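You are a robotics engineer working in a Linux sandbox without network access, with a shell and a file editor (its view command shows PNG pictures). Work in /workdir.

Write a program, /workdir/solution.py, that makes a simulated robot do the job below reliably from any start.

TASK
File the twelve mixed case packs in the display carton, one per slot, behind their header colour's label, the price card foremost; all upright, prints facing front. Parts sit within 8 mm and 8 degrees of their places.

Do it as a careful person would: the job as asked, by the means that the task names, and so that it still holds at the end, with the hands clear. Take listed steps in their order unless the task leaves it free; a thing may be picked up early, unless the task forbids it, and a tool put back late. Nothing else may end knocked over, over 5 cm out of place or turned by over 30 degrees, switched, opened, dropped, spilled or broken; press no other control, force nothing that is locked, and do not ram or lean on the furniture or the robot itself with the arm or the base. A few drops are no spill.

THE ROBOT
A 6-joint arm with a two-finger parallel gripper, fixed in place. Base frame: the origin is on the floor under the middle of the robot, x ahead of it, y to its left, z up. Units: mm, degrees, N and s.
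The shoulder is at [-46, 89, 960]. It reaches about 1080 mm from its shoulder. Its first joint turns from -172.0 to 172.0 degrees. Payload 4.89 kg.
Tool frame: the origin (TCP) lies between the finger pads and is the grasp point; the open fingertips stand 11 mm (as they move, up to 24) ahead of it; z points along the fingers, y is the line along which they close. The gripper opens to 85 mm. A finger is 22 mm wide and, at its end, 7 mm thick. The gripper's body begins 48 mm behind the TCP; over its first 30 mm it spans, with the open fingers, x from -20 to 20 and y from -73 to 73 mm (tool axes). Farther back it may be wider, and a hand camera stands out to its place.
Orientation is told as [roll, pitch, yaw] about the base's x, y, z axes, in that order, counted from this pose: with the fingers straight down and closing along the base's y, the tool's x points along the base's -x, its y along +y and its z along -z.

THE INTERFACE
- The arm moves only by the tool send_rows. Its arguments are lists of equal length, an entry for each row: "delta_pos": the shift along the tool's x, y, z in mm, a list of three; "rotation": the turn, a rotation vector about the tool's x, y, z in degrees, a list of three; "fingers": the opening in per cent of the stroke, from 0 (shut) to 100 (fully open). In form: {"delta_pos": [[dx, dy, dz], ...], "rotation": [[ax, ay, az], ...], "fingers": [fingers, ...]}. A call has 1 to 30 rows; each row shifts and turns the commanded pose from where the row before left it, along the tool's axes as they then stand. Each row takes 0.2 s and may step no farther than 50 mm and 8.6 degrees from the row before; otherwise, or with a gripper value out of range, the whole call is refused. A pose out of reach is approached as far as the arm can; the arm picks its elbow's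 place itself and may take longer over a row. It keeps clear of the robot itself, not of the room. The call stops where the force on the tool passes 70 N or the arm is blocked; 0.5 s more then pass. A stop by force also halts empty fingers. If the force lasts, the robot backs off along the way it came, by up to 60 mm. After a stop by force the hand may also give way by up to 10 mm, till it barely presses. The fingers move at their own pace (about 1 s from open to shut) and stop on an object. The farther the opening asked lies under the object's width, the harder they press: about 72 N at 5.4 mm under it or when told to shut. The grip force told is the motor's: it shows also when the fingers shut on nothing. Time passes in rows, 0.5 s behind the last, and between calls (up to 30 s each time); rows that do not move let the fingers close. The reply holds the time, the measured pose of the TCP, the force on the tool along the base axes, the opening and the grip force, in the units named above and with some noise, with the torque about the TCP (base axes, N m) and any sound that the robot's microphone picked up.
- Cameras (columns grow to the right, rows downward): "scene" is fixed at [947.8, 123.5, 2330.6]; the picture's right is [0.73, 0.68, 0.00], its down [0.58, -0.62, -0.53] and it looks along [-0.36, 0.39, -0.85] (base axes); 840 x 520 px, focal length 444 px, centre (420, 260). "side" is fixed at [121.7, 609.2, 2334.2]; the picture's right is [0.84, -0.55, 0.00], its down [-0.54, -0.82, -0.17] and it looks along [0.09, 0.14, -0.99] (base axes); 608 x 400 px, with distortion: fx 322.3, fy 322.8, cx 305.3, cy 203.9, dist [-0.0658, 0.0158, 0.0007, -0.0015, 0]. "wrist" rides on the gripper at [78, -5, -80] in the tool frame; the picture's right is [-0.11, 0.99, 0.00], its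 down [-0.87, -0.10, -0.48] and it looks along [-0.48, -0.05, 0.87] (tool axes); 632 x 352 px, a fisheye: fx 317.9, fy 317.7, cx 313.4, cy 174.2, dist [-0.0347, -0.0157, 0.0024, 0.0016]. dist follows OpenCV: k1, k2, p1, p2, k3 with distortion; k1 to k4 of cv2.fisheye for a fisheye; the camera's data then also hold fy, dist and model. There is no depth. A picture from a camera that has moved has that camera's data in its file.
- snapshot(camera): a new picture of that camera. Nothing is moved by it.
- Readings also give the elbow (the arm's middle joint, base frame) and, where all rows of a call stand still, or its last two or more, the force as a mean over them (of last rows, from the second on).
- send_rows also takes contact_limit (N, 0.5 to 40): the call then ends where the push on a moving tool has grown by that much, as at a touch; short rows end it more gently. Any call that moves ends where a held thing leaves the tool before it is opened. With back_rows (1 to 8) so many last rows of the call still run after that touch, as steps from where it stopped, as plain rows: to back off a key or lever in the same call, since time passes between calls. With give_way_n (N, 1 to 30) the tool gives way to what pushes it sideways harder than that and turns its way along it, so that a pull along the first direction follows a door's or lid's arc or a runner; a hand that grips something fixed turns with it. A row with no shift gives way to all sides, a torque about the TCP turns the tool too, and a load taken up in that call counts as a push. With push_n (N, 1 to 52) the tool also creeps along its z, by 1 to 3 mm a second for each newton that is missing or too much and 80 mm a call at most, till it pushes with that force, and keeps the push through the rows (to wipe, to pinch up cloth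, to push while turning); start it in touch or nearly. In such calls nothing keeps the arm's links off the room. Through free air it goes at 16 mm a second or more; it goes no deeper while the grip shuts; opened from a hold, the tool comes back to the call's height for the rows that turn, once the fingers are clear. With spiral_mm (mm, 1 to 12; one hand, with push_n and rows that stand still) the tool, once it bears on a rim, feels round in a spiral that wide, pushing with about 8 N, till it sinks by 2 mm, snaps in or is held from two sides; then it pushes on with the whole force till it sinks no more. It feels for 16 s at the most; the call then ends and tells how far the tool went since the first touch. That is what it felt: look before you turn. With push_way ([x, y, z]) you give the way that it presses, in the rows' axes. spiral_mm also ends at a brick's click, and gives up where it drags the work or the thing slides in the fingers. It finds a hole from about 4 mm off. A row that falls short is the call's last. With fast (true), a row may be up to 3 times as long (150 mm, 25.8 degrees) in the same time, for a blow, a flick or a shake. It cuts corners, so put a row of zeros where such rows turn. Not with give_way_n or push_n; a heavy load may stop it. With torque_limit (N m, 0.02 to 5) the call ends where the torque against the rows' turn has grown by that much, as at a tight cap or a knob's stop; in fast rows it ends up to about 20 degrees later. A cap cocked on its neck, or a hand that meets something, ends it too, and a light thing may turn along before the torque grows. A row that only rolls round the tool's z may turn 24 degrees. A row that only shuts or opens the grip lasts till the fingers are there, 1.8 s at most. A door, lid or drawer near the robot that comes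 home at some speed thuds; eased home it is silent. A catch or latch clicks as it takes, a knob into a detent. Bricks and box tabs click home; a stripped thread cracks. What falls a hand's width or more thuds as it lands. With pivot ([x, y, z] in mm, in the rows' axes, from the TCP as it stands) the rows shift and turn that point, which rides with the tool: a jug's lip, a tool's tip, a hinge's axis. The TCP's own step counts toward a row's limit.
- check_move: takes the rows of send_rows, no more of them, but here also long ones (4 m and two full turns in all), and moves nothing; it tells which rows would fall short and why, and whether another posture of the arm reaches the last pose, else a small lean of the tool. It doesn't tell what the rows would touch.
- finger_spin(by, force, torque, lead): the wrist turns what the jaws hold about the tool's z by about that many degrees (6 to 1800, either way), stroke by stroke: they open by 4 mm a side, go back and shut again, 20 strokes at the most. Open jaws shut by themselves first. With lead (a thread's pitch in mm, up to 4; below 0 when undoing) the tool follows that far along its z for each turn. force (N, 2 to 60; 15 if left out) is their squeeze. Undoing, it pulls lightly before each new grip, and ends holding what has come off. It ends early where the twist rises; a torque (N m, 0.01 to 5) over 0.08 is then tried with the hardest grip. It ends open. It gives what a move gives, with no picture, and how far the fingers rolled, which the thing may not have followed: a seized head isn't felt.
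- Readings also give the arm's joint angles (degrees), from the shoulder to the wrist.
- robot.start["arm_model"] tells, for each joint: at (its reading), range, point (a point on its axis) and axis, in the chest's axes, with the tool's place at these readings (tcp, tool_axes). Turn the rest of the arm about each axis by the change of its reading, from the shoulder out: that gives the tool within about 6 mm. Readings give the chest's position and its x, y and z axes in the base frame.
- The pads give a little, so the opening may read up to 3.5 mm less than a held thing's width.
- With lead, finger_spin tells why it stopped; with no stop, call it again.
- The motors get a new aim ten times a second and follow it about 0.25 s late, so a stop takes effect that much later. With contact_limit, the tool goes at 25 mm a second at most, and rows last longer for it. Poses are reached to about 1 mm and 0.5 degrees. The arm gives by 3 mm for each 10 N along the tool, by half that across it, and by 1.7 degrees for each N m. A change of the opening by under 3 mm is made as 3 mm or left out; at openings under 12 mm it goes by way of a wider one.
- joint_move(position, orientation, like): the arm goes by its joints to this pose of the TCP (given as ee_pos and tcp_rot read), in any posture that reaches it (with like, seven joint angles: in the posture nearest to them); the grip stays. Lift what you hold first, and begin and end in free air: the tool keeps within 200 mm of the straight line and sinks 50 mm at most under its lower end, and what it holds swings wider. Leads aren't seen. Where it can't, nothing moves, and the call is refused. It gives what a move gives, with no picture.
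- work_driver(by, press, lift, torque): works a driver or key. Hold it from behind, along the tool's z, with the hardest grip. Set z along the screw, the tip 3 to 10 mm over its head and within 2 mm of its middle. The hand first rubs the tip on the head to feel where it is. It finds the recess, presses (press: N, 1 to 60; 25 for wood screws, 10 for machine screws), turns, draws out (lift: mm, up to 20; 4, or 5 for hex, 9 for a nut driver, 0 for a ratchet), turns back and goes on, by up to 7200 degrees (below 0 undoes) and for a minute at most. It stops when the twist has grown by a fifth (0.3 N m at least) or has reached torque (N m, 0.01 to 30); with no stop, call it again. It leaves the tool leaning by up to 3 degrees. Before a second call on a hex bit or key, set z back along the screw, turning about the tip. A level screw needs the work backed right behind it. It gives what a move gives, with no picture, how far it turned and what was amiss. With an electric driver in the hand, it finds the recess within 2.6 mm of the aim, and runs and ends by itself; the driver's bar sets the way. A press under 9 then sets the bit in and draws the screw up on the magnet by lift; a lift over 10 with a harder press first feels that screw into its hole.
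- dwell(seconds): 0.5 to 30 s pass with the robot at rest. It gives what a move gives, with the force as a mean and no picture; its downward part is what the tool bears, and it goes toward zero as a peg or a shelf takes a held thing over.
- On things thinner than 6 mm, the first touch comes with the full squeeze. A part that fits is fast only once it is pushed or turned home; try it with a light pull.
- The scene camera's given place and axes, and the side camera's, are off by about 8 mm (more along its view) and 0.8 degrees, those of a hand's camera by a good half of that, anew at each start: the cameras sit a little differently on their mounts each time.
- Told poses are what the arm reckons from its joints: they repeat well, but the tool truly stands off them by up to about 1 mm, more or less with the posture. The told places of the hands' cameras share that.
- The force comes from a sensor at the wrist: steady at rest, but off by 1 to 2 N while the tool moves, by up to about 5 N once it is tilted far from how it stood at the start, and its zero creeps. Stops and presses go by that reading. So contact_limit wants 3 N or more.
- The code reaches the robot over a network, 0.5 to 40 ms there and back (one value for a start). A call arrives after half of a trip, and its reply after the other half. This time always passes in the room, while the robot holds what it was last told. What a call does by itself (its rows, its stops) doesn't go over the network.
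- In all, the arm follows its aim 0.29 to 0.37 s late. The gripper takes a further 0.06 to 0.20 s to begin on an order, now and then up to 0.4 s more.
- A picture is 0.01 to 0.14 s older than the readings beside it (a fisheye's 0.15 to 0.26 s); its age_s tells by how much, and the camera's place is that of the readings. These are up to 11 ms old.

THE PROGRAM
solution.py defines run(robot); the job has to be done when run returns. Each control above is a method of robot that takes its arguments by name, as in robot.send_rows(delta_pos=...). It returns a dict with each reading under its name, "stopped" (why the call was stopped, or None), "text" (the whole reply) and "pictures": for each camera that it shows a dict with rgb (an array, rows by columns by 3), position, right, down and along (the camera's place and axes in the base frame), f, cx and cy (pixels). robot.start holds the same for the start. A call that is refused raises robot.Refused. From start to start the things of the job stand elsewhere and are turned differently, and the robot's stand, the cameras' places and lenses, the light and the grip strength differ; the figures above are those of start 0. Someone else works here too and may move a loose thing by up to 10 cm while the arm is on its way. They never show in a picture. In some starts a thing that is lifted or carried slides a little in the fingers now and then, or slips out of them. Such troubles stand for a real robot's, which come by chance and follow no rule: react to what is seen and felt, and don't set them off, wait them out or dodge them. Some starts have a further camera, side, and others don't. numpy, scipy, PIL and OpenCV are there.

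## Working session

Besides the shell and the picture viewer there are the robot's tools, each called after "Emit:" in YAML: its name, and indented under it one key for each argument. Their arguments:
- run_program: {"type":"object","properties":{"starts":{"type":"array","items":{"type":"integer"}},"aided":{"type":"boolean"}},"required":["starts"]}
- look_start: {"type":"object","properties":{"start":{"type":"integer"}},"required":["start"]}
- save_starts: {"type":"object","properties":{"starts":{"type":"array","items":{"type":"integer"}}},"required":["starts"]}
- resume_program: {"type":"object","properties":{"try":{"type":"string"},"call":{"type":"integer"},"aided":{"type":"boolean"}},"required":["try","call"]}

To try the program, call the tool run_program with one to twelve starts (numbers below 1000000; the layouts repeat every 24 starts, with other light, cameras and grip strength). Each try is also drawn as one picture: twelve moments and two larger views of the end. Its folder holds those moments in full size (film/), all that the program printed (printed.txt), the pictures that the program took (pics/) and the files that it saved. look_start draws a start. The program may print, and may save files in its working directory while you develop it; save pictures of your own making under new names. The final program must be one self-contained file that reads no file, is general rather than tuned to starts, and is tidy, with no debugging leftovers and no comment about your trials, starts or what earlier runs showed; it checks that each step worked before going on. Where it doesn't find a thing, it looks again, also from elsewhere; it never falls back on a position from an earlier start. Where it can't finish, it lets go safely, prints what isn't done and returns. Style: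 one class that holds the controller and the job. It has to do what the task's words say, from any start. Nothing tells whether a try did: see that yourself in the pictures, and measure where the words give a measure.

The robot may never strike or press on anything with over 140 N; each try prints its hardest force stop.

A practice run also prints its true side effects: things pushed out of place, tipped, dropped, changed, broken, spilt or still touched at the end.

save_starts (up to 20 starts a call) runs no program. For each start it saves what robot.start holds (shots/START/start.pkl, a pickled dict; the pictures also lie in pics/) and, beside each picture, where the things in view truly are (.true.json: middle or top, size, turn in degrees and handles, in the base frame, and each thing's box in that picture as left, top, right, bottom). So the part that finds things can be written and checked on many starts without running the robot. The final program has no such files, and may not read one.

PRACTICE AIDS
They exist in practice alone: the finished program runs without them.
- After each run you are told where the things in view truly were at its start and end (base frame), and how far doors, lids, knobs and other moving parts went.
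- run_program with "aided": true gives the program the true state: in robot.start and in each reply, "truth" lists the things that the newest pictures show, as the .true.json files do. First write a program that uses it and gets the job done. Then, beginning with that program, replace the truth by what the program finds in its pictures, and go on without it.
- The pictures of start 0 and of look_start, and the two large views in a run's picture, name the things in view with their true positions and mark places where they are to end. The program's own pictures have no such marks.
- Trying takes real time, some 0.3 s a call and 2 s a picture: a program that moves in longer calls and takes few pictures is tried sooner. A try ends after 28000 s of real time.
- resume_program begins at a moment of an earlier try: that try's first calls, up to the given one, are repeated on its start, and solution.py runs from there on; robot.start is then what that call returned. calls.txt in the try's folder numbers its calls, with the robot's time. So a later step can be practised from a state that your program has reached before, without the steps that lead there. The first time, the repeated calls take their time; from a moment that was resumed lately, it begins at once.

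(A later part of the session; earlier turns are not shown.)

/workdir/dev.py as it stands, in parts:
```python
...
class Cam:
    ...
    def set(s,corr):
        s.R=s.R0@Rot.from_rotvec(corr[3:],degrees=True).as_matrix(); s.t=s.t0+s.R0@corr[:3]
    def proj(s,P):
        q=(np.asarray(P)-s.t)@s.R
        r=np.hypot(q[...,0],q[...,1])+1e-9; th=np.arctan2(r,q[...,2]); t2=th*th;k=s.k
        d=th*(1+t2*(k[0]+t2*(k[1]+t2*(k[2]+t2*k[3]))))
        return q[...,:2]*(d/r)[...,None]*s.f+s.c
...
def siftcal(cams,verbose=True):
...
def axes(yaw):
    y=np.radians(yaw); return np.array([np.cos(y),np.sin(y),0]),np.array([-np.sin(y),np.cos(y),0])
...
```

View /workdir/tmp/s.png

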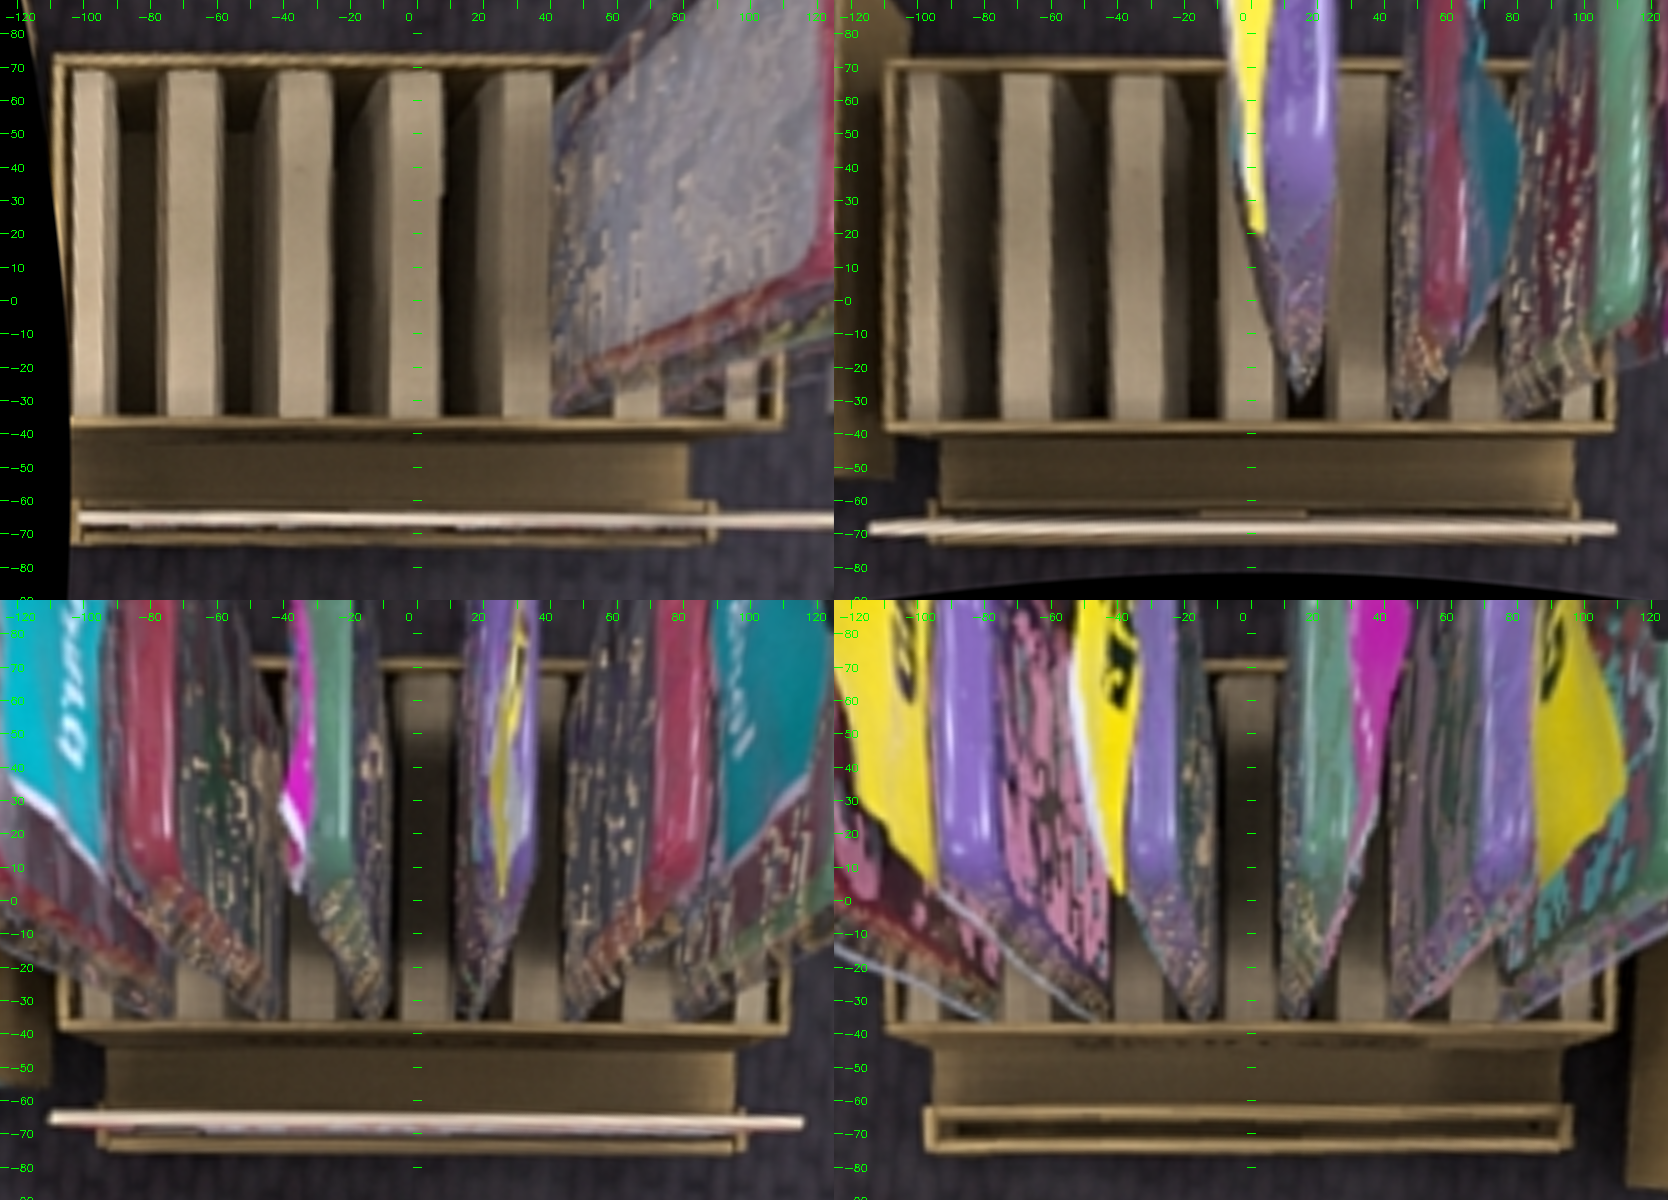

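```bash
cd /workdir && cat > modelfit.py <<'E'
from dev import *
import sys
# edge: axis (0: constant x, 1: constant y), offset, z, bright side, spans
def strip(ax,lo,hi,z,sp): return [[ax,lo,z,1,sp],[ax,hi,z,-1,sp]]
cols=[(-152,-62),(-46,46),(62,152)]
DISP=strip(0,-164,-161,57,[(-72,72)])+strip(0,161,164,57,[(-72,72)])+strip(1,-79.6,-76.6,57,[(-156,156)])+strip(1,76.6,79.6,57,[(-156,156)])
for lo,hi in ((-61,-50.3),(-30.7,-18.3),(1.3,13.7),(33.3,45.7)): DISP+=strip(1,lo,hi,53,cols)
DISP+=[[1,65.3,53,1,cols]]
sl=[(y-5,y+5) for y in (-40.5,-8.5,23.5,55.5)]
DISP+=strip(0,-55.5,-52.5,57,sl)+strip(0,52.5,55.5,57,sl)+[[1,-71.5,53,-1,[(-92,92)]],[0,-101.5,53,-1,[(-67,-66)]],[0,101.5,53,1,[(-67,-66)]]]
DISP+=strip(1,-69.5,-63.5,53,[(-150,-110),(110,150)])
DEL=strip(0,-109.4,-106.4,57,[(-30,66)])+strip(0,106.4,109.4,57,[(-30,66)])+strip(1,-38.4,-35.4,57,[(-102,102)])+strip(1,70.4,73.4,57,[(-102,102)])
for x in (-68,-34,0,34,68): DEL+=strip(0,x-8,x+8,53,[(-30,62)])
DEL+=strip(0,-104,-94,53,[(-30,62)])+strip(0,94,104,53,[(-30,62)])
DEL+=strip(1,-73.4,-70.4,33,[(-96,96)])+strip(1,-62,-59,33,[(-96,96)])+[[0,-104,33,1,[(-69,-63)]],[0,104,33,-1,[(-69,-63)]]]
def samples(E,step=7):
    o=[]
    for k,(ax,v,z,sg,sp) in enumerate(E):
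        for lo,hi in sp:
            n=max(1,round((hi-lo)/step))
            for t in lo+(np.arange(n)+.5)*(hi-lo)/n: o.append((k,ax,v,z,sg,t))
    o=np.array(o);ax=o[:,1]==1
    P=np.stack([np.where(ax,o[:,5],o[:,2]),np.where(ax,o[:,2],o[:,5]),o[:,3]],1)
    N=np.stack([~ax*o[:,4],ax*o[:,4],0*ax],1)
    return P,N,o[:,0].astype(int)
def world(P,q,z,s):
    a,b=axes(q[2]);return np.array([q[0],q[1],z])+s*P@np.array([a,b,[0,0,1]])
def measure(cam,P,N,q,z,s,R):
    T=np.stack([-N[:,1],N[:,0],N[:,2]],1)
    uv=cam.proj(world(P,q,z,s));t=cam.proj(world(P+T,q,z,s))-uv;t/=np.linalg.norm(t,axis=1)[:,None]
    n=np.stack([-t[:,1],t[:,0]],1);n*=np.sign(np.sum(n*(cam.proj(world(P+N,q,z,s))-uv),1))[:,None]
    off=np.arange(-R-1,R+1.01,.25)
    g=(uv[:,None,None]+off[None,:,None,None]*n[:,None,None]+np.array([-1.5,0,1.5])[None,None,:,None]*t[:,None,None]).reshape(len(P),-1,2).astype(np.float32)
    c=cv2.remap(cv2.GaussianBlur(cam.rgb.astype(np.float32),(0,0),.5),g[...,0],g[...,1],cv2.INTER_CUBIC).reshape(len(P),len(off),3,3).mean(2)
    L=c@[.35,.6,.05];d=L[:,4:]-L[:,:-4];o=off[2:-2]
    pk=(d[:,1:-1]>=d[:,2:])&(d[:,1:-1]>d[:,:-2])
    sc=pk*d[:,1:-1]*np.exp(-.5*(o[1:-1]/R)**2);k=sc.argmax(1)+1;i=np.arange(len(P))
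    den=d[i,k-1]-2*d[i,k]+d[i,k+1];sh=o[k]+.125*(d[i,k-1]-d[i,k+1])/np.minimum(den,-1e-6)
    br=c[i,np.minimum(k+6,len(off)-1)]+1
    ok=(sc.max(1)>8)&(br[:,0]>br[:,2]*1.15)&(br[:,1]>br[:,2]*1.03)&(br[:,0]>br[:,1]*1.03)&(br[:,0]<br[:,1]*1.45)&(br[:,2]>.3*br[:,0])&(uv>5).all(1)&(uv<[627,347]).all(1)&(np.linalg.norm(uv-cam.c,axis=1)<290)
    return ok,uv+sh[:,None]*n,n
def hidden(cam,X,truth):
    h=np.zeros(len(X),bool)
    for t in truth:
        if 'topped case' in t['name'] or 'price' in t['name']:
            a,b=axes(t['yaw']);M=np.array([a,b,[0,0,1]]);o=(X-t['centre'])@M.T;d=(cam.t-X)@M.T+1e-9;H=np.array(t['size'])/2+[2,4,0]
            t0,t1=(-H-o)/d,(H-o)/d
            h|=np.maximum(np.minimum(t0,t1).max(1),0)<np.minimum(np.maximum(t0,t1).min(1),1)
    return h
if __name__=='__main__':
  MOD=[samples(DISP),samples(DEL)];ALL=[]
  for run in sys.argv[1:]:
    PP=[p for p in pickle.load(open(run+'/pics.pkl','rb')) if 'wrist' in p['pictures']]
    items=[];poses={}
    for p in PP:
        for t in p['truth']:
            if 'carton' in t['name']:
                m=int('deliv' in t['name']);key=(m,*t['centre'][:2],t['yaw'])
                if np.linalg.norm(p['pictures']['wrist']['position']-t['centre'])>480: continue
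                poses.setdefault(key,len(poses));items.append((Cam(p['pictures']['wrist']),m,poses[key],p['truth']))
                if not m: s=t['size'][0]/328;z=t['centre'][2]-28.5*s
    cal=siftcal([Cam(p['pictures']['wrist']) for p in PP[:10]])
    x0=np.concatenate([cal,[z,s*100],np.array([k[1:] for k in poses]).ravel()]);x=x0.copy()
    for R in (3,2,1.5,1.5):
        obs=[]
        for cam,m,j,tr in items:
            cam.set(x[:6]);P,N,K=MOD[m];q=x[8+3*j:11+3*j]
            ok,uv,n=measure(cam,P,N,q,x[6],x[7]/100,R);ok&=~hidden(cam,world(P,q,x[6],x[7]/100),tr)
            obs.append((cam,m,j,P[ok],uv[ok],n[ok],K[ok],N[ok]))
        def res(x):
            o=[]
            for cam,m,j,P,uv,n,K,N in obs:
                cam.set(x[:6]);o.append(np.sum((cam.proj(world(P,x[8+3*j:11+3*j],x[6],x[7]/100))-uv)*n,1))
            return np.concatenate(o+[.01*(x-x0)])
        x=least_squares(res,x,loss='soft_l1',f_scale=.3).x
    print(run,len(items),'cal',x[:6].round(2),'dz,ds',(x-x0)[6:8].round(2),'med',np.median(abs(res(x))).round(3),[(k[0],(x-x0)[8+3*j:11+3*j].round(1).tolist()) for k,j in poses.items()][:6])
    for cam,m,j,P,uv,n,K,N in obs:
        f=lambda P:np.sum((cam.proj(world(P,x[8+3*j:11+3*j],x[6],x[7]/100))-uv)*n,1)
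        r=f(P);ALL.append(np.stack([K*0+m,K,r,f(P+abs(N))-r,f(P+[0,0,1])-r],1))
  A=np.concatenate(ALL)
  for m,E in enumerate((DISP,DEL)):
    for k,e in enumerate(E):
        B=A[(A[:,0]==m)&(A[:,1]==k)]
        if len(B)<5: continue
        d=least_squares(lambda d:np.r_[B[:,2]+B[:,3:]@d,.1*d],[0.,0],loss='soft_l1',f_scale=.3).x
        print(m,e[:4],len(B),'-> %.1f %.1f'%(e[1]+d[0],e[2]+d[1]),'| %.1f'%(e[1]-np.median(B[:,2]/B[:,3])),'%.2f'%np.median(abs(B[:,2]+B[:,3:]@d)),end='\n' if k%2 else '      ')
    print()
E
time python3 modelfit.py runs/006_start3 runs/006_start1 runs/006_start17
```

```text
cal [ 3.67 -6.24  3.67 -0.03  0.16  0.05] 2224 1.122905196087273
runs/006_start3 57 cal [ 2.74 -5.27  3.81 -0.2   0.22  0.15] dz,ds [-2.38  0.21] med 0.4 [(0, [-0.2, 0.1, -0.1]), (1, [-0.8, -0.4, -0.4]), (1, [-0.4, -0.7, 0.2]), (1, [-0.4, -0.1, -0.2]), (1, [0.0, 0.4, -0.1]), (1, [-0.1, 0.4, -0.2])]
cal [ 3.76 -2.44 -5.    0.11  0.3  -0.23] 2437 1.1945173934039282
runs/006_start1 23 cal [ 2.66 -4.17 -3.88 -0.06  0.45 -0.12] dz,ds [ 1.62 -0.15] med 0.414 [(0, [0.9, -0.6, -0.5]), (1, [0.9, -0.5, 0.3]), (1, [-0.3, 0.0, 0.3])]
cal [-2.2   2.75 20.96 -0.2  -0.52  0.17] 2182 2.0748162413510496
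runs/006_start17 28 cal [-2.86  2.29 20.69 -0.22 -0.45  0.25] dz,ds [ 0.17 -0.08] med 0.413 [(0, [1.2, 0.4, -0.1]), (1, [0.7, 0.5, -0.5]), (1, [1.1, 1.0, -0.5]), (1, [0.5, 1.0, 0.3]), (1, [1.2, 0.6, 0.2])]
0 [0, -164, 57, 1] 628 -> -163.9 58.2 | -164.6 0.28      0 [0, -161, 57, -1] 540 -> -161.0 57.1 | -161.0 0.28
0 [0, 161, 57, 1] 651 -> 161.1 56.5 | 161.0 0.30      0 [0, 164, 57, -1] 770 -> 164.1 57.3 | 164.1 0.30
0 [1, -79.6, 57, 1] 1659 -> -80.2 56.7 | -80.3 0.30      0 [1, -76.6, 57, -1] 1573 -> -77.1 56.4 | -77.0 0.24
0 [1, 76.6, 57, 1] 1427 -> 76.1 56.8 | 76.0 0.35      0 [1, 79.6, 57, -1] 1389 -> 79.1 57.8 | 79.5 0.39
0 [1, -61, 53, 1] 1408 -> -60.9 53.1 | -61.0 0.33      0 [1, -50.3, 53, -1] 1442 -> -49.8 53.1 | -49.9 0.27
0 [1, -30.7, 53, 1] 1466 -> -30.9 54.2 | -30.9 0.36      0 [1, -18.3, 53, -1] 1521 -> -18.0 53.5 | -18.0 0.29
0 [1, 1.3, 53, 1] 1466 -> 1.0 53.9 | 1.2 0.42      0 [1, 13.7, 53, -1] 1416 -> 13.9 53.3 | 13.9 0.34
0 [1, 33.3, 53, 1] 1317 -> 33.1 53.2 | 33.2 0.35      0 [1, 45.7, 53, -1] 1264 -> 46.0 52.6 | 45.9 0.39
0 [1, 65.3, 53, 1] 1049 -> 65.0 53.3 | 65.1 0.38      0 [0, -55.5, 57, 1] 144 -> -55.7 55.7 | -55.2 0.30
0 [0, -52.5, 57, -1] 144 -> -52.5 55.2 | -51.7 0.33      0 [0, 52.5, 57, 1] 139 -> 52.5 55.1 | 52.8 0.29
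0 [0, 55.5, 57, -1] 138 -> 55.8 55.3 | 56.1 0.30      0 [1, -71.5, 53, -1] 945 -> -70.8 53.0 | -70.9 0.25
0 [0, -101.5, 53, -1] 35 -> -101.3 52.2 | -101.0 0.40      0 [0, 101.5, 53, 1] 36 -> 101.1 51.9 | 101.1 0.29
0 [1, -69.5, 53, 1] 408 -> -68.8 52.0 | -68.6 0.28      0 [1, -63.5, 53, -1] 412 -> -63.3 52.3 | -63.4 0.33

1 [0, -109.4, 57, 1] 381 -> -109.5 56.7 | -109.5 0.25      1 [0, -106.4, 57, -1] 359 -> -106.4 56.7 | -106.4 0.24
1 [0, 106.4, 57, 1] 58 -> 106.5 56.3 | 106.6 0.14      1 [0, 109.4, 57, -1] 61 -> 109.6 57.4 | 109.5 0.23
1 [1, -38.4, 57, 1] 1200 -> -38.3 57.9 | -38.2 0.27      1 [1, -35.4, 57, -1] 708 -> -35.6 58.7 | -35.3 0.30
1 [1, 70.4, 57, 1] 208 -> 70.5 56.3 | 70.1 0.24      1 [1, 73.4, 57, -1] 211 -> 73.5 56.3 | 73.1 0.24
1 [0, -76, 53, 1] 203 -> -75.7 53.3 | -75.6 0.59      1 [0, -60, 53, -1] 196 -> -60.2 54.2 | -60.3 0.46
1 [0, -42, 53, 1] 144 -> -42.1 53.6 | -42.0 0.51      1 [0, -26, 53, -1] 72 -> -26.7 53.6 | -26.7 0.27
1 [0, -8, 53, 1] 141 -> -7.4 51.6 | -7.6 0.34      1 [0, 8, 53, -1] 56 -> 7.4 57.7 | 7.7 0.54
1 [0, 26, 53, 1] 30 -> 26.3 52.2 | 25.8 0.30      1 [0, -104, 53, 1] 339 -> -103.6 53.2 | -103.6 0.22      1 [0, -94, 53, -1] 285 -> -94.4 53.2 | -94.4 0.25
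1 [0, 94, 53, 1] 12 -> 93.6 53.2 | 93.5 0.10      1 [0, 104, 53, -1] 45 -> 103.6 54.4 | 103.6 0.17
1 [1, -73.4, 33, 1] 726 -> -73.4 31.9 | -73.6 0.34      1 [1, -70.4, 33, -1] 260 -> -70.0 31.6 | -70.3 0.38
1 [1, -62, 33, 1] 162 -> -62.9 33.0 | -63.0 0.64      1 [1, -59, 33, -1] 443 -> -59.2 32.3 | -59.2 0.22
1 [0, -104, 33, 1] 11 -> -105.6 32.3 | -105.7 0.24      1 [0, 104, 33, -1] 7 -> 104.6 29.2 | 103.3 0.41

real	0m13.111s
user	0m22.816s
sys	0m0.312s
```

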